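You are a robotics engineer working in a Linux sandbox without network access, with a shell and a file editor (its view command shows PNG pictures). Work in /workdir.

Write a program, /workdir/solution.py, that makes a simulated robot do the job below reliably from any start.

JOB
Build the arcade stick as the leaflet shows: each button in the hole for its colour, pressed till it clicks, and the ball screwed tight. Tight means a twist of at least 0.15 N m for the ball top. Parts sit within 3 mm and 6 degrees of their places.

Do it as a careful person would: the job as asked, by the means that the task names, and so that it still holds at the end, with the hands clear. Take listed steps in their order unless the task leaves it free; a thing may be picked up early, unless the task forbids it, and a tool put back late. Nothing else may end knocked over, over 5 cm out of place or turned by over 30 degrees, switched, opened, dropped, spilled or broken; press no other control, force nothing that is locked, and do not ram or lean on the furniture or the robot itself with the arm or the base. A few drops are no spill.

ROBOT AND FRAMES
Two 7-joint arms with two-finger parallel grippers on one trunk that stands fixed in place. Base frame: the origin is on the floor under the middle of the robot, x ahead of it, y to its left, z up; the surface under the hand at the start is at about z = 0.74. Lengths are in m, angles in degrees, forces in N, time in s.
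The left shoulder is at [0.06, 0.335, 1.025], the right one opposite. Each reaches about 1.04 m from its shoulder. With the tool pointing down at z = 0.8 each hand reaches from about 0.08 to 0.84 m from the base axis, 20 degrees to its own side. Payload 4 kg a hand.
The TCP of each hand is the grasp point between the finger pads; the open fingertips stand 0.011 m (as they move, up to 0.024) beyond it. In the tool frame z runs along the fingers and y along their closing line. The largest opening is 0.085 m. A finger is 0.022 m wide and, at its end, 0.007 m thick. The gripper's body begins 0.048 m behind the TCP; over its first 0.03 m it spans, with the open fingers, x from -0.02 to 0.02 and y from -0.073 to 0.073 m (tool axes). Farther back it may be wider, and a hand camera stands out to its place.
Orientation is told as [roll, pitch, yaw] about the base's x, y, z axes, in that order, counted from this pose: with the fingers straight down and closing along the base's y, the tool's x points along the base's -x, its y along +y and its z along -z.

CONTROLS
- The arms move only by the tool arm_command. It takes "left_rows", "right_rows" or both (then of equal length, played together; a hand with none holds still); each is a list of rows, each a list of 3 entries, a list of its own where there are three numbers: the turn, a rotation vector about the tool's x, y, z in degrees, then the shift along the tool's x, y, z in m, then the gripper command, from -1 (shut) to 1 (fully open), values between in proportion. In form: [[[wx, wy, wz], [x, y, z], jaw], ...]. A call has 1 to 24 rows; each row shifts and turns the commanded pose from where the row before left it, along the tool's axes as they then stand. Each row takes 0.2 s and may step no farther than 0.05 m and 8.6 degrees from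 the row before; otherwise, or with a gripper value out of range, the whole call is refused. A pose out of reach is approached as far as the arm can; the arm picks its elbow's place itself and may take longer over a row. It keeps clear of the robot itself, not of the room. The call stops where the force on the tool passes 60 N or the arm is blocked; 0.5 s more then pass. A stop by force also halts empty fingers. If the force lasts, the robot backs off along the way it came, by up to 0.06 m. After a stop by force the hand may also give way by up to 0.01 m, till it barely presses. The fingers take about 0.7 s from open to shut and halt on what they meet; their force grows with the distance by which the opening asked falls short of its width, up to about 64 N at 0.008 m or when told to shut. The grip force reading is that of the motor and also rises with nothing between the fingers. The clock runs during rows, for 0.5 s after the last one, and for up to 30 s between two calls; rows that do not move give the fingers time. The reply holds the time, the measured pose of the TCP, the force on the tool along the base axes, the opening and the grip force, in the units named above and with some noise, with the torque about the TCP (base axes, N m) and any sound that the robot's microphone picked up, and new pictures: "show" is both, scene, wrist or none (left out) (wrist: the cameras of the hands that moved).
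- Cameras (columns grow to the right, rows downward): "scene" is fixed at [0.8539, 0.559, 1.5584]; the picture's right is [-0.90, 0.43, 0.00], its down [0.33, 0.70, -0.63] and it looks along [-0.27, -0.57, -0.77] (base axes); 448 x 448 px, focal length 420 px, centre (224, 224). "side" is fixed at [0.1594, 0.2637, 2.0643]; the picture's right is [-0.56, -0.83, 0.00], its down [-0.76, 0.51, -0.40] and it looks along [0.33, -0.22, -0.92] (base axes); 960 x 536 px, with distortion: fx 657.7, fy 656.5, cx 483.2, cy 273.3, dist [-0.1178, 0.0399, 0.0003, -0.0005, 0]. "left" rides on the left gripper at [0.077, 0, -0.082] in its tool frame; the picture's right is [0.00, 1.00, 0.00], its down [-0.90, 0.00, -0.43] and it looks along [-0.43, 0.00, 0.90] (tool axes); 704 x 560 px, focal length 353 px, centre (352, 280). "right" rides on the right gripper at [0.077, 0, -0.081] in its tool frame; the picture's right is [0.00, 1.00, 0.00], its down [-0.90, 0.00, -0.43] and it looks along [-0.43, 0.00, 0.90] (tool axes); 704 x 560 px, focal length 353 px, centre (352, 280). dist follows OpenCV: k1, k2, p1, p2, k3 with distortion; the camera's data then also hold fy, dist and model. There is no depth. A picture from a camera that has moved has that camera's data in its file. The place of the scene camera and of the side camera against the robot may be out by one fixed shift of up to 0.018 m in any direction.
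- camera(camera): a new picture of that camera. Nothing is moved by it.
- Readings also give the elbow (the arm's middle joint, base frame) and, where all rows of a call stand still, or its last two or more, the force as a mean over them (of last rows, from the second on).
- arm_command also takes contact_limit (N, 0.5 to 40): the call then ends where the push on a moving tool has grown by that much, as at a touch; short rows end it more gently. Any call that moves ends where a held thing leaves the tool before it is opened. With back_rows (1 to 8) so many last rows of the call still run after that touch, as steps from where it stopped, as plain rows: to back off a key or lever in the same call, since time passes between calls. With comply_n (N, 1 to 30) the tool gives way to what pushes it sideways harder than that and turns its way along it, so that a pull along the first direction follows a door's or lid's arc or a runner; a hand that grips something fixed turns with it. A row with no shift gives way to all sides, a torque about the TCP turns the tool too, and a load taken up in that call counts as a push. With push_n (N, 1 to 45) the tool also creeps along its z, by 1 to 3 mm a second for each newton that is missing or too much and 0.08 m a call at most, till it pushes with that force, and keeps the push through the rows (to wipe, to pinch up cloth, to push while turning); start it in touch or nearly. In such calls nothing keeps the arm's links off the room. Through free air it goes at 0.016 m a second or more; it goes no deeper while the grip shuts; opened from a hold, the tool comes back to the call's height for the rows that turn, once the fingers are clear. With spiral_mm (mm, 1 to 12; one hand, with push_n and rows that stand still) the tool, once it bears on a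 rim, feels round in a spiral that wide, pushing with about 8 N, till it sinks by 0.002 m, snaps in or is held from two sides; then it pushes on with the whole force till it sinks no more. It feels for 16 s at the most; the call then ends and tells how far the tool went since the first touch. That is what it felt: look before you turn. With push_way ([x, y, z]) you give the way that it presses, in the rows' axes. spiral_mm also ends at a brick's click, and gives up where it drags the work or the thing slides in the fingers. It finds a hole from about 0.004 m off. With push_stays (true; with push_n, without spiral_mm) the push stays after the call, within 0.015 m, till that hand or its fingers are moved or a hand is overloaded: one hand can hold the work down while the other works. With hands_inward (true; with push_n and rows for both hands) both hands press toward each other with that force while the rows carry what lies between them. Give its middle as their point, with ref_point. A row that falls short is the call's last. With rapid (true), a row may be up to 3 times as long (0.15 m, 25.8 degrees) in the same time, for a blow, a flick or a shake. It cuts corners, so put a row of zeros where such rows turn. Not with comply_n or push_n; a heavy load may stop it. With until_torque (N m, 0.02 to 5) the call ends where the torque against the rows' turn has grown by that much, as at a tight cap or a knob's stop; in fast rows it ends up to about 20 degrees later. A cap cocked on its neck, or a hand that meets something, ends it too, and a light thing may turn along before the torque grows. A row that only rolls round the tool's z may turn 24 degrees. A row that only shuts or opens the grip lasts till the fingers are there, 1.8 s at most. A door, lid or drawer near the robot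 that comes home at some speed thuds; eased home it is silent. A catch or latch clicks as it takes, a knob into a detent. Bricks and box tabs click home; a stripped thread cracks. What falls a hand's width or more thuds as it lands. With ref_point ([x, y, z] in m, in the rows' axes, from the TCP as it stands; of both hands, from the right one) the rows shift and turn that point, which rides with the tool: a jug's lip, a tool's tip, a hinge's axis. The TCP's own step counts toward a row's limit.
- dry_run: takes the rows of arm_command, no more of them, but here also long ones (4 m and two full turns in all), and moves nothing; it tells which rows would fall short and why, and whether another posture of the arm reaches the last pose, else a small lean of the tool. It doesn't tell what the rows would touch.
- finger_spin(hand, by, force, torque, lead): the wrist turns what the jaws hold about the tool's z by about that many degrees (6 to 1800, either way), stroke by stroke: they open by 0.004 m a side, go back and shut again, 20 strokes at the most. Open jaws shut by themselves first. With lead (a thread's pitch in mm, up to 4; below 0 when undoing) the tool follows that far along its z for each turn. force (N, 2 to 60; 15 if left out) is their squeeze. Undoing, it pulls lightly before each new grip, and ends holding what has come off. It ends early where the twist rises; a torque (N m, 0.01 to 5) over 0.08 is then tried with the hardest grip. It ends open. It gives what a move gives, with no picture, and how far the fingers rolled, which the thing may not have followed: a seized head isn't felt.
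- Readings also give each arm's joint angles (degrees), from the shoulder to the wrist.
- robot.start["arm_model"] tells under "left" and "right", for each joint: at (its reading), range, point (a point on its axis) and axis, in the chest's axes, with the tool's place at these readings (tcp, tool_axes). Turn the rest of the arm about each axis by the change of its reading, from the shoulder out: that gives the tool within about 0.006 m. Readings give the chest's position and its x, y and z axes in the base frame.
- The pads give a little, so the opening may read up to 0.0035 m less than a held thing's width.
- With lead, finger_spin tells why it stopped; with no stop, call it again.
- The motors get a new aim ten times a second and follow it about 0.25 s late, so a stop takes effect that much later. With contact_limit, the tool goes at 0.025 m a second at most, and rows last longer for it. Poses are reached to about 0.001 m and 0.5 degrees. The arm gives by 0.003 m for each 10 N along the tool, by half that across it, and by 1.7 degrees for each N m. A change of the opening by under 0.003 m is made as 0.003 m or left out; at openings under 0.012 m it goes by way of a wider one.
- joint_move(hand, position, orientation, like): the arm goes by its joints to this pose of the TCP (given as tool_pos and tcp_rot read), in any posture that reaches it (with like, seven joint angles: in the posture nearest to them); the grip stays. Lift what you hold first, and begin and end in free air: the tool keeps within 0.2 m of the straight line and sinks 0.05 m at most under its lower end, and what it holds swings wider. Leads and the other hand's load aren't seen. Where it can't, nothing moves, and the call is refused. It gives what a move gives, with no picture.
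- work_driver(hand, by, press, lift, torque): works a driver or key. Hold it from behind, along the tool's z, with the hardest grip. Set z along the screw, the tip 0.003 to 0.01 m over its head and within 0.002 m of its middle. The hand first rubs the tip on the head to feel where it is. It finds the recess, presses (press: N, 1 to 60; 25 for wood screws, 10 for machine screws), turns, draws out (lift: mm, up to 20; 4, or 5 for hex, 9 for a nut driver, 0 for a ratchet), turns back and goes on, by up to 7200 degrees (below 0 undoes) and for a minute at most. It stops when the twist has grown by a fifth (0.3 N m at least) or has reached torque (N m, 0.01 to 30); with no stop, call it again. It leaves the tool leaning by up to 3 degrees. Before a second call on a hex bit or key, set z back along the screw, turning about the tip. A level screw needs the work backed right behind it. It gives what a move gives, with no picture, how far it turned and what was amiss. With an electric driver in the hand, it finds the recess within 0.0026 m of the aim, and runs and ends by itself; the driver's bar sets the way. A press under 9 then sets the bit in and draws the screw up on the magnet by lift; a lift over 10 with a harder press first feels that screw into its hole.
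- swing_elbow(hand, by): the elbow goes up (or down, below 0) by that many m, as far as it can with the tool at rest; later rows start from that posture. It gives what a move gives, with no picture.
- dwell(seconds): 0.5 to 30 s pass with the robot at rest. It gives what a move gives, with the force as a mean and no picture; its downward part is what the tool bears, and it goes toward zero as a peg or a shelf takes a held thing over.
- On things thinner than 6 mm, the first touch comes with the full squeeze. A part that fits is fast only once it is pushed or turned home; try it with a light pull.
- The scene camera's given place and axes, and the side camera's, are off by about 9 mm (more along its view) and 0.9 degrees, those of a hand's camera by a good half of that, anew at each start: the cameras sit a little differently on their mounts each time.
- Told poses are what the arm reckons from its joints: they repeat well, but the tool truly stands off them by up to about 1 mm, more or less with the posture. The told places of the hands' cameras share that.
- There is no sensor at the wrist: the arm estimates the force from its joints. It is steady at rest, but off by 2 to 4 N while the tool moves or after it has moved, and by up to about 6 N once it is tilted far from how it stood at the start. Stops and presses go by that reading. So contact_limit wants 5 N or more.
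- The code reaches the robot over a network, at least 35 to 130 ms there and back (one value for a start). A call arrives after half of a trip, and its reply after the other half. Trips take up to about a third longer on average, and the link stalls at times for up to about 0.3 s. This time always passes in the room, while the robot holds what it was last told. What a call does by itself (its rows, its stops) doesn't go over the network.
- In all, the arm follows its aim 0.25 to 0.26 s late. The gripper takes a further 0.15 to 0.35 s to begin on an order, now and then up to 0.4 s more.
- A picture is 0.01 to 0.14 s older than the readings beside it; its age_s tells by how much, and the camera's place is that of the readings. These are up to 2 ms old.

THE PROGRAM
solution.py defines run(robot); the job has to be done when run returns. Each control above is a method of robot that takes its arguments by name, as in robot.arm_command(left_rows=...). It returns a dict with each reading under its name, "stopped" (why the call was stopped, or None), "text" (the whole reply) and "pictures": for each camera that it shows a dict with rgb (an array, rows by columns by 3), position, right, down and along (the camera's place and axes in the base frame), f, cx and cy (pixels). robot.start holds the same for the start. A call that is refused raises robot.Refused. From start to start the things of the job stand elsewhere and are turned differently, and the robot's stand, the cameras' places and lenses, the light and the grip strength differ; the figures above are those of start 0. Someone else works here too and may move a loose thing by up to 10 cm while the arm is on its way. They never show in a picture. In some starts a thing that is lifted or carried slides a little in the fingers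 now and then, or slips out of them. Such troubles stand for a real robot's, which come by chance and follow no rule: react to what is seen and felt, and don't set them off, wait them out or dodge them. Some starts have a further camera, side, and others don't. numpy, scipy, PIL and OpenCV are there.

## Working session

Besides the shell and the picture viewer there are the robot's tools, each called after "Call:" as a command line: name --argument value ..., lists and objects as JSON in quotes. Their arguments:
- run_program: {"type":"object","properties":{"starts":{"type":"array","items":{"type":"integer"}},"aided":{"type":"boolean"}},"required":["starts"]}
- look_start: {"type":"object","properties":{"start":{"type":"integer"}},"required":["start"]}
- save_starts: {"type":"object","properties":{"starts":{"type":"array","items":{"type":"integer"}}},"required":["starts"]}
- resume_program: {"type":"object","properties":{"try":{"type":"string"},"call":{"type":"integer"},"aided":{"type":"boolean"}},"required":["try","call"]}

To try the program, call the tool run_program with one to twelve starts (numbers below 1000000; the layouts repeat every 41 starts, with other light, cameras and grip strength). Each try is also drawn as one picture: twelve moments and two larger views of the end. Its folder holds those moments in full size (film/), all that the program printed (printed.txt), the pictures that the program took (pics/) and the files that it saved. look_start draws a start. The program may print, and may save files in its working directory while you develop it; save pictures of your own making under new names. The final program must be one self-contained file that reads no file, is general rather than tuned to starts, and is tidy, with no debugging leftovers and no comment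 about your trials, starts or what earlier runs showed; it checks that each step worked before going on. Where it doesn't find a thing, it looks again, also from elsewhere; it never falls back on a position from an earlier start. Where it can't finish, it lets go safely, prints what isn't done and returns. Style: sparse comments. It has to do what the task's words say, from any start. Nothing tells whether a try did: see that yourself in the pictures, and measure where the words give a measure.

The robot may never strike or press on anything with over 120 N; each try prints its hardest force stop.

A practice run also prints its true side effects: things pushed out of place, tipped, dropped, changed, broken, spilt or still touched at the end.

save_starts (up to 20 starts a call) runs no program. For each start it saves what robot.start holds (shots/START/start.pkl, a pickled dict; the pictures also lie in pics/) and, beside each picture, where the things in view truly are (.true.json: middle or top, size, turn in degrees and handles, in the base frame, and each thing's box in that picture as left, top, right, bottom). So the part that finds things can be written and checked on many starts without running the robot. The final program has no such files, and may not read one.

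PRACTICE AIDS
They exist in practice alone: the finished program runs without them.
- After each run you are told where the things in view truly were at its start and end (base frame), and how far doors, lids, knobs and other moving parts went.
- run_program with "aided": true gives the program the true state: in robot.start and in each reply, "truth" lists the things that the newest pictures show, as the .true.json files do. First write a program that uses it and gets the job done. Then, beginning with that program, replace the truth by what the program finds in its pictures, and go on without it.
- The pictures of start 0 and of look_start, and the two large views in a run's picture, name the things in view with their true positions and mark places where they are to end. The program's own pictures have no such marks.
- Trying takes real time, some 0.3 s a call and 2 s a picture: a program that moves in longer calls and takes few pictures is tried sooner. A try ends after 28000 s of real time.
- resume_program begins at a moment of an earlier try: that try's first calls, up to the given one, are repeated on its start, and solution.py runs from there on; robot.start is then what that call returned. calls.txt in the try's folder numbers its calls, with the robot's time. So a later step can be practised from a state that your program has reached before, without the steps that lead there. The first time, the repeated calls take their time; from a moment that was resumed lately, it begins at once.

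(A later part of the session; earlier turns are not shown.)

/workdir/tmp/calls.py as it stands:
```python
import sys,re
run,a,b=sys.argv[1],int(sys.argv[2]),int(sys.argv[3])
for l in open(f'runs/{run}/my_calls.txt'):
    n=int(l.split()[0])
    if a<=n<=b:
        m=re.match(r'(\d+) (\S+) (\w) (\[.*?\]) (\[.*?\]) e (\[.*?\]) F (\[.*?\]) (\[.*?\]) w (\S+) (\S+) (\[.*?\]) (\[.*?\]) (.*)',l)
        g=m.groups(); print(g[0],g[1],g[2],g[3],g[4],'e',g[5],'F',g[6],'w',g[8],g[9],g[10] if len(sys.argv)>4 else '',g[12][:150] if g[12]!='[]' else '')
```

```bash
cd /workdir && cat build.sh && cat src/e_job.py
```

```text
#!/bin/bash
# ./build.sh [final]
cd /workdir
if [ "$1" = final ]; then cat src/[a-e]_*.py | grep -v '#DEV$' | sed -e "s/\.look('[a-z]*')/.look()/" -e "s/def look(self, tag='')/def look(self)/" > solution.py
else cat src/a_*.py src/resume.py src/dev.py src/[b-e]_*.py > solution.py; fi
python -m py_compile solution.py && wc -l solution.py
Step = namedtuple('Step', 'kind colour hole hand')
STEPS = ([Step(SMALL, 'white', 8, 'left'), Step(SMALL, 'orange', 9, 'left')]
         + [Step(BIG, colour, hole, 'right') for hole, colour in
            enumerate(('blue', 'yellow', 'green', 'red', 'green', 'red', 'blue', 'yellow'))]
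         + [Step(SLEEVE, 'black', None, 'left'), Step(WASHER, 'black', None, 'left'), Step(BALL, 'red', None, 'left')])

# Where a hand looks, ahead and out to its own side: for its tray, and over the whole table.
TRAY_LOOKOUTS = ((0.63, 0.28), (0.6, 0.19), (0.62, 0.4), (0.75, 0.3))
TABLE_LOOKOUTS = ((0.72, 0.22), (0.5, 0.35), (0.42, 0.2), (0.45, -0.08), (0.7, -0.08))

# The way in, from where the part is last looked at: its foot's height over the panel and its offset ahead
# (mm), and its tilt. The washer fits the loose sleeve closely, so its near side is hooked over the rim first.
INTO_HOLE = ((8, 0, 0), (5, 0, 0), (3, 0, 0), (1.2, 0, 0))
ONTO_SHAFT = ((44, 0, 0), (41, 0, 0), (39, 0, 0), (37.2, 0, 0))
OVER_SLEEVE = ((44, -1, 15), (33, -1, 15), (30, -2.4, 15), (27.4, -2.4, 15), (27.4, 0.6, 15), (26, 0.5, 9),
               (25, 0.3, 4), (23.5, 0, 0))
APPROACHES = {BIG: INTO_HOLE, SMALL: INTO_HOLE, SLEEVE: ONTO_SHAFT, WASHER: OVER_SLEEVE, BALL: ONTO_SHAFT}
RETRY_SHIFTS = np.array([(0, 0, 0), (-0.7, 0, 0), (0.7, 0, 0), (-0.2, 0.8, 0), (-0.2, -0.8, 0), (-1.3, 0, 0)]) / 1000


def named(step):
    return f'{step.colour} {step.kind.name}' + (f' in hole {step.hole + 1}' if step.hole is not None else '')


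def among(point, places):
    return any(norm(point[:2] - place[:2]) < 0.015 for place in places)


class Job:
    def __init__(self, robot):
        self.arms = {name: Arm(robot, name) for name in ('left', 'right')}
        self.arm = self.arms['right']
        self.case = None
        self.done, self.before = [], {}
        self.held = self.grasp = None
        self.begin_step()

    def begin_step(self):
        self.placed = self.fallen = self.overhung = False
        self.last_place, self.decoys, self.failed, self.spots = None, [], [], {}

    def seat(self, step, above=0.0):
        place = SHAFT if step.hole is None else HOLES[step.hole]
        return self.case.at(place) + UP * (step.kind.seat + step.kind.foot + above)

    def fitted(self):
        """The shaft, then the parts that are in place."""
        return [(POST, Pose(self.case.at(SHAFT), np.eye(3)))] + [
            (step.kind, Pose(self.seat(step), np.eye(3))) for step in self.done]

    def filled(self):
        return [step.hole for step in self.done]

    # The case

    def take_up(self, hand):
        if self.arm.name != hand:
            self.arm.park()
            self.arm = self.arms[hand]
        if self.case is None:
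            self.find_case()
        if not self.arm.mount.any():
            self.calibrate()
        if hand not in self.before:
            self.before[hand] = list(self.overviews())

    def find_case(self):
        arm = self.arm
        for x, y in ((0.65, 0.05), (0.62, -0.05), (0.62, 0.15), (0.75, 0.05), (0.52, 0.05)):
            arm.travel(arm.vantage(np.array([x, y, PANEL_Z]), 0.25, 35))
            view = arm.look('case')
            case, share = fit_case(view, search_case(view), self.filled(), view.hidden())
            note('case', case.p, heading(case.R[:, 0]), share)  #DEV
            if share > 0.55:
                self.case = levelled(case)
                return
        raise Trouble('the case was not found')

    def calibrate(self):
        arm, views = self.arm, []
        arm.opening = OPEN
        for x, y, height, twist in ((0, 0.05, 0.2, 20), (-0.05, 0, 0.14, 75), (0, 0, 0.15, 135), (0, -0.05, 0.13, 25)):
            arm.travel(arm.vantage(self.case.p + (x, y, 0), height, twist))
            views.append(arm.look('calib'))
        mount, case, share = calibrate(views, levelled(self.case), self.filled(), self.fitted())
        if share < 0.75:
            self.case = None
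            raise Trouble('the panel could not be measured')
        offset = Pose(finger_offset(views), np.eye(3))
        arm.mount, arm.offset, arm.aim, self.case = mount, offset, arm.aim.then(offset), case
        note('calib', case.p, heading(case.R[:, 0]), share, mount[:3] * 1000, np.degrees(mount[3:]), offset.p * 1000, DEV['fingers'])  #DEV

    def track_case(self, view, part):
        case, share = fit_case(view, self.case, self.filled(), view.hidden(self.fitted() + [part]))
        note('  track', (case.p - self.case.p) * 1000, share)  #DEV
        if share < 0.5:
            self.case = None
            raise Trouble('the case is not where it was')
        self.case = case

    # Finding parts

    def sight(self, view, point=None):
        """A view with the mask of what hides a loose part, the case too where the part is beside it."""
        hidden = view.hidden(self.fitted()[1:])
        if point is not None and not over(self.case, point):
            view.cover(hidden, self.case.at(grid(*[(-half, half) for half in CASE_HALF], (TABLE_Z - PANEL_Z, 0))), 1)
        return view, hidden

    def standing_parts(self, view):
        """The parts that stand in the trays, with no two in one place."""
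        parts = []
        sought = {step[:2] for step in STEPS[len(self.done):] if step.hand == self.arm.name or self.fallen}
        found = [part for kind, colour in sought for part in spot(*self.sight(view), kind, colour, self.case)]
        for part in sorted(found, key=lambda part: -part.score):
            if all(norm(part.pose.p[:2] - other.pose.p[:2]) > 0.022 for other in parts):
                parts.append(part)
        note('  seen', ' '.join('%s/%s(%.3f,%.3f)%.2f' % (p.kind.name[:3], p.colour[:3], *p.pose.p[:2], p.score) for p in parts))  #DEV
        return parts

    def survey(self, step):
        """Looks over the tray. Gives, picture by picture, the wanted parts' poses, all parts seen and close views."""
        arm = self.arm
        for x, y in TRAY_LOOKOUTS:
            arm.travel(arm.vantage(np.array([x, arm.side * y, TRAY_Z]), 0.19, 20))
            parts = self.standing_parts(arm.look('survey'))
            wanted = [part.pose for part in parts if part[:2] == step[:2] and not among(part.pose.p, self.decoys)]
            yield wanted, parts, []

    def overviews(self):
        arm = self.arm
        arm.opening = OPEN
        for x, y in TABLE_LOOKOUTS:
            arm.travel(arm.vantage(np.array([x, arm.side * y, TABLE_Z]), 0.28, 20))
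            yield arm.look('overview')

    def search(self, step):
        """Like the survey, for a part that may lie in any way: where it was last, then where the table has changed."""
        tried = list(self.decoys)
        if self.last_place is not None and not among(self.last_place, tried):
            yield self.inspect(step, self.last_place)
        for view, before in zip(self.overviews(), self.before[self.arm.name]):
            places = newcomers(*self.sight(view), before, step.colour, self.case)
            note('  fresh', *places, DEV['weights'])  #DEV
            for place in places:
                if not among(place, tried):
                    tried.append(place)
                    yield self.inspect(step, place)

    def inspect(self, step, point):
        arm, sights = self.arm, []
        for pose in filter(arm.reaches, (arm.vantage(point, 0.13, twist, 0.03) for twist in (20, 90, 160))):
            arm.travel(pose)
            sights.append(self.sight(arm.look('inspect'), point))
        poses = examine(sights, step.kind, step.colour, self.case, point)
        note('  examined', [(p.p.round(4), round(lean(p.R[:, 2])), round(heading(p.R[:, 2]))) for p in poses], max([s for _, s in DEV['fits']], default=0))  #DEV
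        if poses or not sights:
            self.last_place = poses[0].p if poses else point
        return poses, self.standing_parts(sights[0][0]) if poses else [], [view for view, _ in sights]

    def bare_spot(self):
        """The place on the table near the robot that shows the fewest edges."""
        arm = self.arm
        arm.travel(arm.vantage(np.array([0.42, 0.25 * arm.side, TABLE_Z]), 0.24, 90))
        view = arm.look('bare')
        edges = np.maximum(view.clutter, view.hidden())
        disc = np.vstack([radius * ring(48) for radius in np.arange(0.002, 0.06, 0.002)])
        spots = [spot for spot in grid((0.38, 0.41, 0.44), arm.side * np.arange(0.1, 0.37, 0.03), [TABLE_Z])
                 if not over(self.case, spot, 0.07)]
        return min(spots, key=lambda spot: edges[view.pixels(view.project(spot + disc))].mean()
                   + 0.01 * abs(spot[1]))

    def doubts(self, grasp, views):
        """A cost for grasps like those that failed, for fingertips that come down on a rim or a cable,
        and for a hand that does not slant in from the case's side where something is in the way overhead."""
        failures = sum(norm(grasp.tool.toward(tool) * (20, 20, 0, 1, 1, 1)) < 0.4 for tool in self.failed)
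        if self.overhung:
            failures += 20 * max(0, 0.45 - grasp.tool.R[:2, 2] @ unit((grasp.part.p - self.case.p)[:2]))
        points = grasp.tool.at(gripper_points(grasp.width + SPARE))
        low = points[points[:, 2] < TRAY_Z + 0.007]
        clutter = np.min([view.clutter_at(low) for view in views], axis=0) if views else []
        return 25 * (failures + max(clutter, default=0))

    def plans(self, step, pose, parts, views):
        arm, kind = self.arm, step.kind
        others = [(part.kind, part.pose) for part in parts if norm(part.pose.p[:2] - pose.p[:2]) > 0.016]
        choices = [grasp._replace(cost=grasp.cost + self.doubts(grasp, views))
                   for grasp in grasps(arm, kind, pose, others + self.fitted(), self.case)]
        if upright(pose):
            ways = placings(arm, kind, self.seat(step), self.fitted(), self.case)
            return [Plan(grasp.cost + ways[grasp.tilt][0], grasp, ways[grasp.tilt][1], None)
                    for grasp in choices if grasp.tilt in ways]
        if choices and arm not in self.spots:
            self.spots[arm] = self.bare_spot()
        return list(set_downs(arm, kind, choices, self.spots[arm], self.fitted(), self.case)) if choices else []

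    def choose(self, step):
        self.arm.opening = OPEN
        looks = [self.survey(step), self.search(step)]
        for poses, parts, views in chain(*reversed(looks) if self.fallen else looks):
            plans = [plan for pose in poses for plan in self.plans(step, pose, parts, views)]
            if plans:
                return min(plans, key=lambda plan: plan.cost)
        self.decoys.clear()
        raise Trouble('it was not found within reach')

    # Handling

    def close_look(self, step, pose):
        """Finds the part again from over it. Gives the sight too, unless the part is hidden in it."""
        view, hidden = sight = self.sight(self.arm.look('pre'), pose.p)
        note('  hidden', float(hidden[view.pixels(view.project(pose.at(step.kind.rims)))].mean()))  #DEV
        if hidden[view.pixels(view.project(pose.at(step.kind.rims)))].mean() > 0.2:
            return None, pose
        floor, shifts = floor_under(self.case, pose.p), grid(*[np.arange(-16, 17)] * 2)
        shift = shifts[outline_scores(view, step.kind, pose, shifts, floor).argmax()]
        guess = Pose(view.on_level(view.project(pose.p) + shift, pose.p[2]), pose.R)
        seen, score = likeness([sight], step.kind, guess, spread((3, 3, 0.05), (0.05,) * 3), (3, 2), floor)
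        note('  near', (seen.p - pose.p) * 1000, score)  #DEV
        if score < 0.75:
            self.decoys.append(pose.p)
            raise Trouble('it is no longer where it was')
        return sight, seen

    def fetch(self, step, grasp):
        arm, kind = self.arm, step.kind
        self.failed.append(grasp.tool)
        arm.opening = grasp.width + SPARE
        back = grasp.tool.R[:, 2] / grasp.tool.R[2, 2] if self.overhung else UP
        arm.travel(grasp.tool.shifted(back * (CARRY_Z - grasp.tool.p[2])))
        far, part = self.close_look(step, grasp.part)
        if not arm.lower(grasp.tool.shifted(part.p - grasp.part.p + back * 0.03), 0.025, 12, back):
            self.overhung = not self.overhung
            arm.rise(CARRY_Z, back)
            raise Trouble('the hand met something')
        near, part = self.close_look(step, part)
        self.last_place, self.decoys = part.p, []
        if far and near:
            # A glossy ball's outline tells its height worse than the surface under it does.
            sigma = spread((3, 3, 0.1 if kind is BALL else 3), (0.01,) * 3)
            part, _ = fit_part([far, near], kind, part, sigma, (4, 3, 2, 1.5), floor_under(self.case, part.p))
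            note('  both', (part.p - grasp.part.p) * 1000, part.p, _)  #DEV
        if abs(part.p[2] - grasp.part.p[2]) > 0.0045:
            self.last_place, self.fallen = part.p, True
            raise Trouble('it does not lie as it seemed to')
        tool = grasp.tool.shifted(part.p - grasp.part.p)
        arm.move(tool.shifted(back * 0.027))
        if not arm.lower(tool, 0.005, 8, back) and arm.pose.p[2] > tool.p[2] + 0.0025:
            arm.rise(CARRY_Z, back)
            raise Trouble('the fingers met something')
        width = arm.close_on(grasp.width, grasp.width if kind is BALL else SQUEEZE, 1 if upright(part) else 5)
        note('  grip', arm.width * 1000, arm.reading('gripper_force'), arm.reading('wrist_force'))  #DEV
        self.held, self.grasp = arm.pose.inverse().then(part), grasp._replace(tool=tool, width=width)
        if not self.holds_it():
            arm.grip(grasp.width + SPARE)
            self.held = None
        arm.move(arm.aim.shifted(back * 0.024), step=0.008)
        arm.rise(CARRY_Z, back)
        self.check_hold()
        self.failed.pop()
        self.last_place, self.overhung = None, False

    def holds_it(self):
        return self.held is not None and abs(self.arm.width - self.grasp.width) < 0.0035

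    def check_hold(self):
        if not self.holds_it():
            raise Trouble('it is not between the fingers')

    def put_down(self, tool):
        arm = self.arm
        arm.travel(at_carry_height(tool))
        arm.move(tool.shifted(UP * 0.025), step=0.025)
        arm.lower(tool.shifted(-UP * 0.002), 0.004, 6)
        self.last_place = arm.pose.then(self.held).p
        self.release()

    def release(self):
        self.arm.grip(self.grasp.width + 0.004)
        self.held = None
        self.arm.move(self.arm.aim.shifted(UP * 0.03), step=0.01)

    def let_go(self):
        """After a trouble: puts a held part back, or notes that it has left the fingers."""
        arm = self.arm
        if self.holds_it():
            self.put_down(self.grasp.tool)
        elif self.held is not None:
            self.held, self.fallen = None, True
        if arm.width > arm.opening + 0.002:
            arm.grip(arm.width + SPARE)

    def measure_held(self, view, kind, floor=-1.0):
        """Finds the part in the fingers; where it fits badly, it may have slid or turned in them."""
        sights, was = [(view, view.hidden(fingers=False))], view.tool.then(self.held)
        sigma = spread((0.15, 0.3, 2), (0.2, 2 if kind is not BALL else 0.01, 0.01))
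        part, score = likeness(sights, kind, was, sigma, (4, 2, 1.5), floor)
        first = score  #DEV
        if score < 1.05:
            turns = [0] if kind is BALL else np.arange(-3, 4) / 8
            nudges = grid([0], [0], np.arange(-0.006, 0.0061, 0.0015), [0], turns, [0])
            guess = max((was.nudged(x) for x in nudges), key=lambda at: outline_scores(view, kind, at, [(0, 0)], floor))
            other, better = likeness(sights, kind, guess, sigma * (3, 1, 1, 1, 2, 1), (6, 4, 2, 1.5), floor)
            if better > score + 0.2:
                part, score = other, better
        change = was.inverse().then(part)  #DEV
        note('  held', change.p * 1000, Rotation.from_matrix(change.R).as_rotvec(degrees=True)[:2], first, score)  #DEV
        self.held = view.tool.inverse().then(part)
        return part

    def holding(self, step, yaw, foot, ahead=0.0, tilt=0.0):
        """The tool's pose that has the held part over its place, its foot this high over the panel."""
        point = self.seat(step, foot - step.kind.seat) + ahead * attitude(yaw)[:, 0]
        return Pose(point, attitude(yaw, tilt)).then(self.held.inverse())

    def foot_height(self, kind):
        """How high the highest point of the held part's foot is over the panel."""
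        foot = self.arm.pose.then(self.held).at(min(kind.stack[0, 0], 0.008) * ring(12) - kind.foot * UP)
        return foot[:, 2].max() - self.case.p[2]

    def sight_in(self, kind):
        view = self.arm.look('low')
        self.check_hold()
        self.track_case(view, (kind, self.measure_held(view, kind)))

    def feed(self, step, yaw, way, shift):
        """Leads the part in and lowers it as far as the fingers have room. The washer is given no push."""
        arm, kind = self.arm, step.kind
        for point in way:
            arm.move(self.holding(step, yaw, *point).shifted(shift), step=0.004)
            if kind is WASHER and arm.pose.p[2] > arm.aim.p[2] + 0.0011:
                note('  rests at', way.index(point), (arm.pose.p - arm.aim.p) * 1000)  #DEV
                return False
        depth = room(kind, self.holding(step, yaw, way[0][0]), self.fitted(), self.case)
        goal = self.holding(step, yaw, max(way[0][0] - depth, kind.seat + 0.002)).shifted(shift)
        for _ in range(2 if kind in BUTTONS else 1):
            free = arm.lower(goal, 0.003, 7)
            self.check_hold()
            note('  lowered', free, self.foot_height(kind) * 1000, arm.force)  #DEV
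            if free or self.foot_height(kind) < kind.caught:
                break
        else:
            if kind is WASHER:
                return False
            arm.feel_down(8, 5 if kind is BALL else 3)
        view = arm.look('in')
        self.check_hold()
        part = self.measure_held(view, kind, self.case.p[2] if kind in BUTTONS else -1.0)
        note('  in', 'lowest', max(way[0][0] - depth, kind.seat + 0.002) * 1000, 'foot', self.foot_height(kind) * 1000, arm.force, (part.p - self.seat(step))[:2] * 1000)  #DEV
        return self.foot_height(kind) < kind.caught and norm((part.p - self.seat(step))[:2]) < 0.003

    def insert(self, step, yaw):
        arm, kind = self.arm, step.kind
        start, *way = [(foot / 1000, ahead / 1000, tilt) for foot, ahead, tilt in APPROACHES[kind]]
        arm.travel(at_carry_height(self.holding(step, yaw, *start)))
        self.sight_in(kind)
        for shift in RETRY_SHIFTS[:6 if kind is WASHER else 3]:
            arm.move(self.holding(step, yaw, *start), step=0.015)
            self.sight_in(kind)
            if self.feed(step, yaw, way, attitude(yaw) @ shift):
                return
            arm.move(arm.aim.shifted(UP * (start[0] - self.foot_height(kind))), step=0.005)
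        raise Trouble('it did not go in')

    def bring(self, step):
        """Takes the part to its place; a fallen one is first stood up."""
        for _ in range(5):
            plan = self.choose(step)
            note('  plan', plan.cost, 'tilt', plan.grasp.tilt, 'yaw', heading(-plan.grasp.tool.R[:, 0]), 'w', plan.grasp.width * 1000, plan.yaw if plan.set_down is None else (plan.set_down.p, round(lean(plan.set_down.R @ plan.grasp.tool.R.T @ plan.grasp.part.R[:, 2])), round(lean(-plan.set_down.R[:, 2]))))  #DEV
            self.fetch(step, plan.grasp)
            self.arm.sounds.clear()
            if plan.set_down is None:
                return self.insert(step, plan.yaw)
            self.fallen = True
            self.put_down(plan.set_down)
        raise Trouble('it could not be stood up')

    def height_over_seat(self, step):
        """Looks at the part in its place, from other sides if need be; it has to be there."""
        arm, kind = self.arm, step.kind
        for twist in (None, 30, 110):
            if twist or norm(arm.pose.p - self.seat(step)) > 0.1:
                arm.travel(arm.vantage(self.seat(step), 0.1, twist or 70))
            view = arm.look('placed')
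            self.track_case(view, (kind, Pose(self.seat(step), np.eye(3))))
            part, score = likeness([(view, view.hidden())], kind, Pose(self.seat(step, 0.001), np.eye(3)),
                                   spread((0.3, 0.3, 3), (3, 3, 0.01)), (8, 4, 2, 1.5), self.case.p[2] + 0.0005)
            height = part.p[2] - self.seat(step)[2]
            note('  placed', (part.p - self.seat(step)) * 1000, lean(part.R[:, 2]), score, arm.sounds)  #DEV
            least, highest = (0.75, 0.0025) if step.colour == 'black' else (1.15, 0.008)
            if score > least and height < highest:
                return height
        self.placed, self.fallen = False, True
        raise Trouble('it is not seen in its place')

    def press(self, step):
        """Pushes the button down with the shut fingers till it clicks."""
        arm, cap = self.arm, self.seat(step) + UP * step.kind.top
        for tilt in TILTS:
            R = attitude(arm.yaws(cap)[0], tilt) @ DOWNWARD
            tool = Pose(cap - R @ (0.009 if tilt else 0, 0, tip_reach(0)), R)
            if arm.reaches(tool.shifted(UP * 0.045)):
                break
        arm.opening = 0.0
        arm.move(tool.shifted(UP * 0.04))
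        self.height_over_seat(step)
        arm.move(tool.shifted(UP * 0.04), tool.shifted(UP * 0.015), step=0.015)
        arm.lower(tool.shifted(-UP * 0.004), 0.003, 6)
        rest = arm.force
        log = []  #DEV
        for _ in range(12):
            push = arm.force - rest
            if arm.heard('snap') or push[2] > 48:
                break
            arm.attempt(arm.aim.shifted(push * (0.0002, 0.0002, 0) - UP * 0.005), step=0.003)
            log.append((arm.force - rest).round().astype(int).tolist() + [round(float(arm.pose.p[2] - tool.p[2]) * 1000, 1)])  #DEV
        note('  press', tilt, log, arm.sounds)  #DEV
        arm.move(tool.shifted(UP * 0.04), step=0.01)
        if not arm.heard('snap') and self.height_over_seat(step) > 0.0005:
            raise Trouble('it did not click')

    def screw(self, step):
        """Turns the ball about the shaft stroke by stroke; the tool leans only as far as the reach needs."""
        arm, centre = self.arm, self.seat(step, 0.002)
        bearing = arm.bearing(centre)

        def around(turns):
            return [Pose(centre - R @ (0, 0, tip_reach(BALL.width) - 0.008), R) for R in turns]

        for tilt in TILTS:
            half = 52.5 if tilt < 10 else 37.5
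            stroke = [attitude(bearing + yaw, tilt) @ attitude(arm.side * (half + 22)) @ DOWNWARD
                      for yaw in np.arange(half, -half - 1, -7.5)]
            if all(arm.reaches(pose) for pose in around(stroke)):
                break
        note('  strokes', len(stroke), tilt)  #DEV
        arm.grip(BALL.width + SPARE)
        if norm(arm.pose.p - centre) > 0.025:
            arm.travel(around(stroke)[0].shifted(UP * 0.04))
        halts = 0
        for _ in range(45):
            arm.move(*around(arm.turns_to(stroke[0])))
            arm.grip(0.0)
            self.check_hold()
            start = arm.pose
            free = arm.attempt(*[pose.shifted(-0.001 * UP) for pose in around(stroke[1:])], until_torque=0.3)
            self.check_hold()
            turned = abs(heading(arm.pose.then(start.inverse()).R[:, 0]))
            note('  stroke', free, turned, arm.reading('wrist_torque'), arm.force, arm.reading('gripper_force'), (pivot(start, arm.pose, centre[2]) - centre) * 1000, arm.sounds)  #DEV
            if free:
                centre = (centre + pivot(start, arm.pose, centre[2])) / 2
            arm.grip(BALL.width + SPARE)
            # The torque reading is noisy, so only a row of early halts means tight.
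            halts = halts + 1 if turned < 32 else 0
            if halts == 5:
                arm.move(arm.aim.shifted(UP * 0.03), step=0.01)
                return
        raise Trouble('it did not come tight')

    def carry_out(self, step):
        note('STEP', named(step), 't', self.arm.reply['clock'], 'call', DEV['calls'], 'look', DEV['looks'] + 1)  #DEV
        DEV['step'] = step  #DEV
        if self.placed:
            self.height_over_seat(step)
        else:
            self.bring(step)
            self.placed, self.held = True, None
            if step.kind is not BALL:
                self.release()
        if step.kind in BUTTONS:
            return self.press(step)
        if step.kind is BALL:
            self.screw(step)
        if self.height_over_seat(step) > 0.0025:
            raise Trouble('it stands too high')

    def complete(self, step):
        """Tries a step a few times, in the end with the other hand too."""
        self.begin_step()
        other = 'left' if step.hand == 'right' else 'right'
        for hand in [step.hand] * 7 + [other] * 2:
            try:
                self.let_go()
                self.take_up(hand)
                self.carry_out(step)
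                self.done.append(step)
                return True
            except Trouble as trouble:
                note('TROUBLE', trouble)  #DEV
                print(f'The {named(step)}: {trouble}.')
        return False

    def finish(self):
        for _ in range(3):
            try:
                self.let_go()
                return self.arm.park()
            except Trouble as trouble:
                print(f'Drawing back: {trouble}.')


def run(robot):
    job = Job(robot)
    dev_resume(job)  #DEV
    for step in STEPS[len(job.done):]:
        if not job.complete(step):
            break
    job.finish()
    for step in STEPS[len(job.done):]:
        print(f'Not done: the {named(step)}.')
```

```bash
cd /workdir && ls runs | tail -15 && python tmp/calls.py 027_start66 0 200 x | cut -c1-260 | tail -60
```

```text
026_start37
026_start38
026_start67
027_start108
027_start62
027_start63
027_start64
027_start65
027_start66
027_start68
027_start71
027_start72
027_start73
027_start74
027_start79
123 145.3 l [0.7878, 0.1738, 0.8832] [-0.1, -11.9, 7.6] e [-0.22  0.17 -0.06] F [-1.3, -1.3, 0.1] w 0.0 36.1 [11.4, 62.6, -9.4, 34.0, 13.5, 72.9, 154.6] 
124 148.6 l [0.4199, 0.4586, 1.0006] [0.1, 0.0, 40.1] e [-0.28 -0.5   0.29] F [-0.4, -0.1, 0.3] w 0.0 36.9 [-23.7, 13.1, -4.8, 100.3, 1.3, 66.7, 158.4] 
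125 152.1 r [0.6513, 0.1223, 0.9864] [5.4, -14.0, 16.8] e [ 0.59 -0.16  0.72] F [0.4, 1.1, -1.6] w 0.0852 0.1 [29.8, 59.7, -37.4, 27.3, 34.1, 82.8, 151.3] 
126 153.0 r [0.6509, 0.1223, 0.9869] [5.5, -14.2, 16.7] e [ 0.19 -0.16  1.22] F [0.4, -0.1, -0.4] w 0.0852 0.1 [29.7, 59.5, -37.5, 27.9, 34.1, 82.4, 151.0] 
128 155.3 r [0.6243, 0.0986, 0.9337] [9.5, -2.4, -38.6] e [0.45 0.13 1.34] F [-0.6, -0.6, -0.5] w 0.0852 0.1 [28.5, 57.3, -29.3, 40.2, 26.0, 76.8, 94.4] 
129 156.3 r [0.6242, 0.0986, 0.9336] [9.5, -2.4, -38.5] e [0.35 0.13 1.24] F [-0.5, -0.8, -0.6] w 0.0852 0.1 [28.5, 57.3, -29.3, 40.2, 26.0, 76.9, 94.5] 
131 158.6 r [0.6706, 0.0946, 0.9419] [10.9, 10.5, -99.5] e [-0.08  0.14  0.19] F [1.2, -2.2, -1.0] w 0.0852 0.0 [29.7, 57.4, -18.5, 36.7, 17.3, 72.5, 38.6] 
132 159.6 r [0.6705, 0.0947, 0.9422] [11.0, 10.5, -99.3] e [-0.18  0.24  0.49] F [1.0, -2.2, -0.7] w 0.0852 0.0 [29.7, 57.3, -18.5, 36.8, 17.4, 72.4, 38.7] 
134 162.9 r [0.6725, 0.044, 0.9219] [4.3, -9.2, 6.1] e [0.5  0.08 0.48] F [0.2, 0.5, 0.4] w 0.0852 0.0 [21.9, 59.8, -34.4, 38.4, 31.2, 77.2, 143.7] 
135 163.9 r [0.6717, 0.0433, 0.9222] [4.3, -9.2, 6.0] e [-0.3  -0.62  0.78] F [1.1, -0.2, 0.0] w 0.0852 0.0 [21.8, 59.7, -34.3, 38.8, 31.2, 77.0, 143.5] 
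137 166.6 r [0.6856, -0.2223, 1.0181] [2.1, -4.5, -10.1] e [-0.1  -1.01 -0.82] F [1.6, 0.3, -1.5] w 0.0852 0.1 [-2.6, 48.2, -36.0, 44.6, 26.6, 88.0, 148.2] 
138 167.6 r [0.6856, -0.2221, 1.0184] [1.9, -4.5, -10.1] e [-0.1  -0.82 -0.52] F [0.9, 0.4, -0.4] w 0.0852 0.0 [-2.5, 48.2, -35.9, 44.5, 26.8, 88.1, 148.1] 
140 170.5 r [0.5143, -0.322, 1.0144] [0.3, -0.4, -20.5] e [23.79 23.1  -6.44] F [-2.6, 0.9, -1.4] w 0.0852 0.1 [-24.8, 26.1, -39.2, 85.0, 16.7, 74.4, 143.6] ['the right upper arm leant on something, up to 29 N', 'stops so far: 1', 'stopped in row 6 (right hand
141 171.8 r [0.5142, -0.3221, 1.0144] [0.3, -0.4, -20.5] e [-0.1 -0.1  0. ] F [-0.6, -0.3, -0.5] w 0.0852 0.2 [-18.4, 23.9, -28.6, 85.3, 11.6, 73.3, 148.2] ['right hand out of reach, approached as far as the arm can: row 1', 'stops so far: 1']
142 173.3 r [0.6859, -0.2206, 1.0186] [1.8, -4.4, -10.2] e [ 0.23  0.67 -0.32] F [0.1, 0.7, -0.2] w 0.0852 0.0 [0.2, 47.1, -27.6, 44.1, 20.4, 87.4, 150.8] ['stops so far: 1']
143 174.3 r [0.6856, -0.2212, 1.0188] [2.0, -4.6, -10.2] e [-0.07  0.08 -0.12] F [-0.8, -0.3, -0.1] w 0.0852 0.0 [0.0, 46.8, -27.7, 44.8, 20.4, 86.8, 150.7] ['stops so far: 1']
145 176.4 r [0.4905, -0.3447, 1.0213] [-0.1, -0.2, -21.8] e [-0.01  0.38  0.43] F [-0.5, -0.3, -0.9] w 0.0852 0.1 [-23.0, 20.8, -29.8, 88.6, 10.8, 73.3, 150.0] ['stops so far: 1']
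146 177.4 r [0.4906, -0.3446, 1.0213] [-0.2, -0.1, -21.8] e [0.09 0.48 0.43] F [-0.6, -0.3, -0.9] w 0.0852 0.0 [-22.9, 20.9, -29.7, 88.5, 10.9, 73.5, 149.9] ['stops so far: 1']
148 179.2 r [0.4092, -0.1988, 1.0209] [-0.3, 0.1, 0.5] e [-0.23  0.24  0.01] F [-1.4, -0.1, -0.8] w 0.0852 0.1 [-11.1, 14.6, -39.8, 98.2, 10.0, 71.0, 149.4] ['stops so far: 1']
149 180.2 r [0.4096, -0.1992, 1.0209] [-0.2, 0.2, 0.5] e [ 0.17 -0.16  0.01] F [-1.4, 0.0, -0.7] w 0.0852 0.0 [-11.2, 14.6, -39.8, 98.2, 10.0, 71.0, 149.5] ['stops so far: 1']
151 182.5 r [0.4401, 0.0768, 1.021] [0.1, 0.0, 26.8] e [0.02 0.7  0.11] F [-0.4, -0.9, -1.1] w 0.0852 0.1 [28.5, 41.0, -40.6, 60.1, 25.2, 86.8, 143.9] ['stops so far: 1']
152 183.5 r [0.4403, 0.0763, 1.0214] [0.2, -0.1, 26.8] e [0.22 0.2  0.51] F [-0.5, -1.0, -0.8] w 0.0852 0.2 [28.3, 40.8, -40.7, 60.3, 25.2, 86.6, 143.9] ['stops so far: 1']
154 185.1 r [0.4403, 0.0764, 1.0215] [0.2, -0.1, 26.8] e [0.16 0.24 0.46] F [2.0, 0.7, -0.2] w 0.0852 0.1 [36.0, 37.3, -22.3, 60.7, 13.2, 84.1, 151.4] ['right hand out of reach, approached as far as the arm can: row 1', 'stops so far: 1']
155 186.9 r [0.6493, 0.0518, 1.015] [3.6, -9.0, 12.6] e [ 0.61 -0.41  0.1 ] F [-0.4, 1.1, -2.3] w 0.0852 0.1 [28.8, 54.7, -18.2, 27.4, 15.3, 89.3, 155.9] ['stops so far: 1']
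156 187.9 r [0.6487, 0.0521, 1.0149] [3.5, -9.2, 12.7] e [ 0.01 -0.11  0.  ] F [0.6, 1.2, -1.3] w 0.0852 0.0 [28.8, 54.4, -18.1, 28.0, 15.4, 88.8, 155.7] ['stops so far: 1']
158 191.1 r [0.6203, -0.2754, 0.9351] [0.0, -0.2, -14.3] e [0.34 0.97 0.2 ] F [1.2, -2.0, 0.2] w 0.0852 0.1 [-0.8, 40.0, -11.9, 70.2, 8.1, 70.4, 154.6] ['stops so far: 1']
159 192.9 r [0.6203, -0.2772, 0.9349] [0.1, -0.2, -14.3] e [ 0.34 -0.83 -0.  ] F [1.0, -1.8, -0.9] w 0.0852 0.1 [-1.0, 40.0, -11.9, 70.3, 8.1, 70.4, 154.7] ['stops so far: 1']
161 195.3 r [0.6502, -0.2562, 0.884] [0.0, -15.9, -12.8] e [ 0.4  -0.37  0.33] F [0.6, 1.2, -1.3] w 0.0412 0.0 [-0.6, 39.1, -18.0, 86.3, 26.1, 44.1, 138.0] ['stops so far: 1']
162 196.3 r [0.6502, -0.2562, 0.884] [0.0, -15.9, -12.8] e [ 0.4  -0.37  0.33] F [0.7, 1.2, -1.1] w 0.0412 0.0 [-0.6, 39.1, -18.0, 86.3, 26.1, 44.1, 138.0] ['stops so far: 1']
164 199.9 r [0.65, -0.2564, 0.8131] [0.0, -15.9, -12.8] e [-0.49  0.18  0.39] F [0.0, -0.8, -0.4] w 0.0412 0.0 [1.3, 44.8, -14.7, 90.1, 29.9, 34.7, 133.5] ['stops so far: 1']
165 200.9 r [0.6501, -0.2567, 0.8135] [0.0, -15.9, -12.8] e [-0.39 -0.12  0.79] F [0.0, -0.9, -0.4] w 0.0412 0.0 [1.3, 44.8, -14.7, 90.1, 29.9, 34.7, 133.6] ['stops so far: 1']
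167 202.0 r [0.6493, -0.2566, 0.8097] [0.1, -15.9, -12.3] e [ 0.26 -0.17 -0.27] F [0.7, 0.5, -0.9] w 0.0412 0.0 [1.2, 45.0, -14.7, 90.6, 30.2, 33.9, 133.7] ['stops so far: 1']
168 203.8 r [0.6494, -0.2563, 0.7826] [0.0, -16.0, -12.3] e [ 0.4   0.12 -0.31] F [-0.1, -0.1, 0.2] w 0.0412 0.0 [2.2, 47.5, -13.0, 91.4, 31.7, 30.5, 131.9] ['stops so far: 1']
169 205.2 r [0.6494, -0.2563, 0.7827] [0.0, -16.0, -12.3] e [ 0.4   0.12 -0.21] F [-0.3, -0.1, 0.1] w 0.0328 33.7 [2.2, 47.5, -13.1, 91.4, 31.7, 30.6, 131.9] ['stops so far: 1']
170 206.6 r [0.6491, -0.2568, 0.8072] [0.1, -16.0, -12.3] e [ 0.12 -0.39  0.27] F [0.1, 0.0, -2.2] w 0.0328 34.0 [1.1, 45.2, -14.8, 90.7, 30.7, 33.7, 133.3] ['stops so far: 1']
171 208.0 r [0.6488, -0.2563, 0.8836] [0.1, -15.9, -12.3] e [-0.21  0.12 -0.12] F [0.6, -1.3, -1.3] w 0.0328 33.8 [-1.6, 39.2, -19.6, 86.6, 27.4, 44.2, 137.5] ['stops so far: 1']
172 210.7 r [0.7016, 0.1091, 0.8832] [-0.2, -15.9, 14.7] e [-0.75  0.36 -0.49] F [1.0, -0.5, -0.9] w 0.0328 33.9 [32.2, 67.6, -24.2, 26.0, 30.2, 74.5, 150.9] ['stops so far: 1']
173 211.7 r [0.7016, 0.1089, 0.8837] [-0.1, -16.0, 14.6] e [-0.75  0.16  0.01] F [-0.1, -0.7, -1.4] w 0.0328 33.7 [32.1, 67.5, -24.3, 26.3, 30.1, 74.3, 150.9] ['stops so far: 1']
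175 213.1 r [0.7027, 0.1082, 0.8421] [-0.1, -16.0, 14.6] e [ 0.22 -0.27  0.04] F [0.5, -2.2, -1.2] w 0.0328 33.3 [31.3, 68.9, -23.7, 31.1, 30.5, 68.5, 149.1] ['stops so far: 1']
176 214.1 r [0.7024, 0.1085, 0.8418] [-0.1, -16.0, 14.6] e [-0.08  0.03 -0.26] F [0.7, -2.0, -1.5] w 0.0328 33.5 [31.3, 68.9, -23.7, 31.0, 30.5, 68.6, 149.1] ['stops so far: 1']
178 215.2 r [0.7024, 0.1086, 0.8392] [0.1, -16.5, 15.1] e [-0.29  0.07  0.27] F [1.9, 0.2, -0.7] w 0.0328 33.4 [30.9, 68.4, -23.8, 33.1, 30.7, 66.7, 149.0] ['stops so far: 1']
179 216.0 r [0.7023, 0.1087, 0.8369] [0.1, -16.4, 15.1] e [-0.34  0.18 -0.04] F [0.5, 0.5, -1.4] w 0.0328 34.5 [30.9, 68.5, -23.8, 33.1, 30.7, 66.5, 148.9] ['stops so far: 1']
180 216.8 r [0.7022, 0.1087, 0.834] [0.1, -16.4, 15.1] e [-0.46  0.17 -1.07] F [1.7, 0.1, 0.3] w 0.0328 33.8 [30.9, 68.7, -23.7, 33.3, 30.8, 66.3, 148.8] ['stops so far: 1']
181 218.4 r [0.7025, 0.1086, 0.8226] [0.1, -16.4, 15.1] e [-0.17  0.05 -0.29] F [0.6, 0.1, 0.3] w 0.0328 33.6 [30.8, 69.2, -23.5, 34.2, 30.9, 64.8, 148.4] ['stops so far: 1']
182 219.4 r [0.7025, 0.1087, 0.8231] [0.1, -16.4, 15.1] e [-0.17  0.15  0.21] F [0.6, 0.2, 0.4] w 0.0328 33.7 [30.8, 69.2, -23.6, 34.2, 30.9, 64.9, 148.4] ['stops so far: 1']
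184 220.8 r [0.7025, 0.1087, 0.8231] [0.1, -16.4, 15.1] e [-0.12  0.11  0.15] F [0.5, 0.0, 0.5] w 0.0364 0.0 [30.8, 69.2, -23.6, 34.2, 30.9, 64.9, 148.4] ['stops so far: 1']
185 222.2 r [0.7027, 0.1088, 0.8534] [0.2, -16.4, 15.1] e [0.08 0.25 0.45] F [0.4, -0.2, -2.1] w 0.0364 0.1 [31.1, 67.9, -23.9, 31.4, 30.4, 68.7, 149.7] ['stops so far: 1']
186 223.5 r [0.7066, 0.1104, 0.8709] [-0.1, -16.0, 14.6] e [-0.06  0.49  0.04] F [-0.1, -0.4, -1.2] w 0.0 32.2 [32.2, 69.1, -23.9, 24.8, 29.9, 73.9, 151.4] ['stops so far: 1']
187 224.5 r [0.7066, 0.1104, 0.8707] [-0.1, -16.0, 14.6] e [-0.06  0.49 -0.16] F [-0.1, -0.4, -1.1] w 0.0 32.9 [32.2, 69.1, -23.9, 24.9, 29.9, 73.9, 151.4] ['stops so far: 1']
189 226.0 r [0.7064, 0.1104, 0.8454] [-0.1, -16.0, 14.7] e [-0.25  0.44 -0.44] F [1.4, 0.9, -0.3] w 0.0 31.7 [31.8, 69.8, -23.6, 28.1, 30.2, 70.3, 150.2] ['stops so far: 1']
190 228.0 r [0.7067, 0.11, 0.8322] [-0.1, -16.0, 14.6] e [0.04 0.04 5.29] F [0.7, -0.3, -0.5] w 0.0 32.0 [31.6, 70.4, -23.4, 29.3, 30.3, 68.6, 149.7] ['stops so far: 1', "stopped in row 7 (right hand): the force on the tool changed by as much as was asked; the
191 229.0 r [0.7069, 0.1104, 0.8321] [0.0, -16.1, 14.6] e [0.29 0.46 4.9 ] F [-0.3, -1.4, 4.2] w 0.0 34.9 [31.6, 70.3, -23.4, 29.5, 30.3, 68.3, 149.6] ['stops so far: 1']
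192 230.0 r [0.7068, 0.1104, 0.832] [0.1, -16.3, 14.5] e [0.38 0.72 9.76] F [-1.0, -1.7, 9.3] w 0.0 34.4 [31.5, 70.1, -23.3, 30.2, 30.4, 67.7, 149.3] ['stops so far: 1']
193 231.0 r [0.7069, 0.1105, 0.8319] [0.1, -16.4, 14.5] e [ 0.85  1.12 14.68] F [-3.1, -3.2, 14.6] w 0.0 35.1 [31.5, 70.1, -23.3, 30.3, 30.4, 67.6, 149.2] ['stops so far: 1']
194 232.0 r [0.7063, 0.1103, 0.8307] [0.1, -16.5, 14.5] e [ 0.97  1.52 18.5 ] F [-4.1, -3.3, 18.0] w 0.0 34.7 [31.3, 69.8, -23.3, 31.1, 30.4, 66.9, 148.9] ['heard: snap', 'stops so far: 1']
195 233.8 r [0.7057, 0.1103, 0.8711] [0.0, -16.0, 14.7] e [-0.96  0.35  0.19] F [-0.2, -0.7, 0.0] w 0.0 32.1 [32.2, 68.9, -23.6, 25.3, 29.6, 73.6, 151.3] ['stops so far: 1']
196 235.3 r [0.7044, 0.1078, 0.8836] [-0.1, -16.0, 14.7] e [ 0.21 -0.48 -0.03] F [0.9, 1.0, -1.6] w 0.0852 0.1 [32.1, 67.8, -23.7, 25.5, 29.5, 74.5, 151.5] ['stops so far: 1']
197 237.9 r [0.6206, -0.277, 0.9357] [0.1, -0.2, -14.5] e [ 0.59 -0.65  0.79] F [-0.2, -0.5, -0.4] w 0.0852 0.1 [-7.7, 41.9, -25.6, 69.7, 17.7, 71.9, 148.0] ['stops so far: 1']
198 238.9 r [0.62, -0.2764, 0.935] [-0.2, -0.1, -14.4] e [-0.01 -0.06  0.1 ] F [-0.1, -1.0, -0.4] w 0.0852 0.0 [-7.5, 41.9, -25.5, 69.7, 17.8, 72.0, 147.8] ['stops so far: 1']
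200 241.3 r [0.7277, -0.1882, 0.8831] [0.0, -23.9, -7.9] e [ 0.52  0.59 -0.46] F [-0.7, 0.9, -1.6] w 0.0412 0.1 [7.1, 46.0, -17.3, 75.3, 33.9, 42.4, 133.3] ['stops so far: 1']
```

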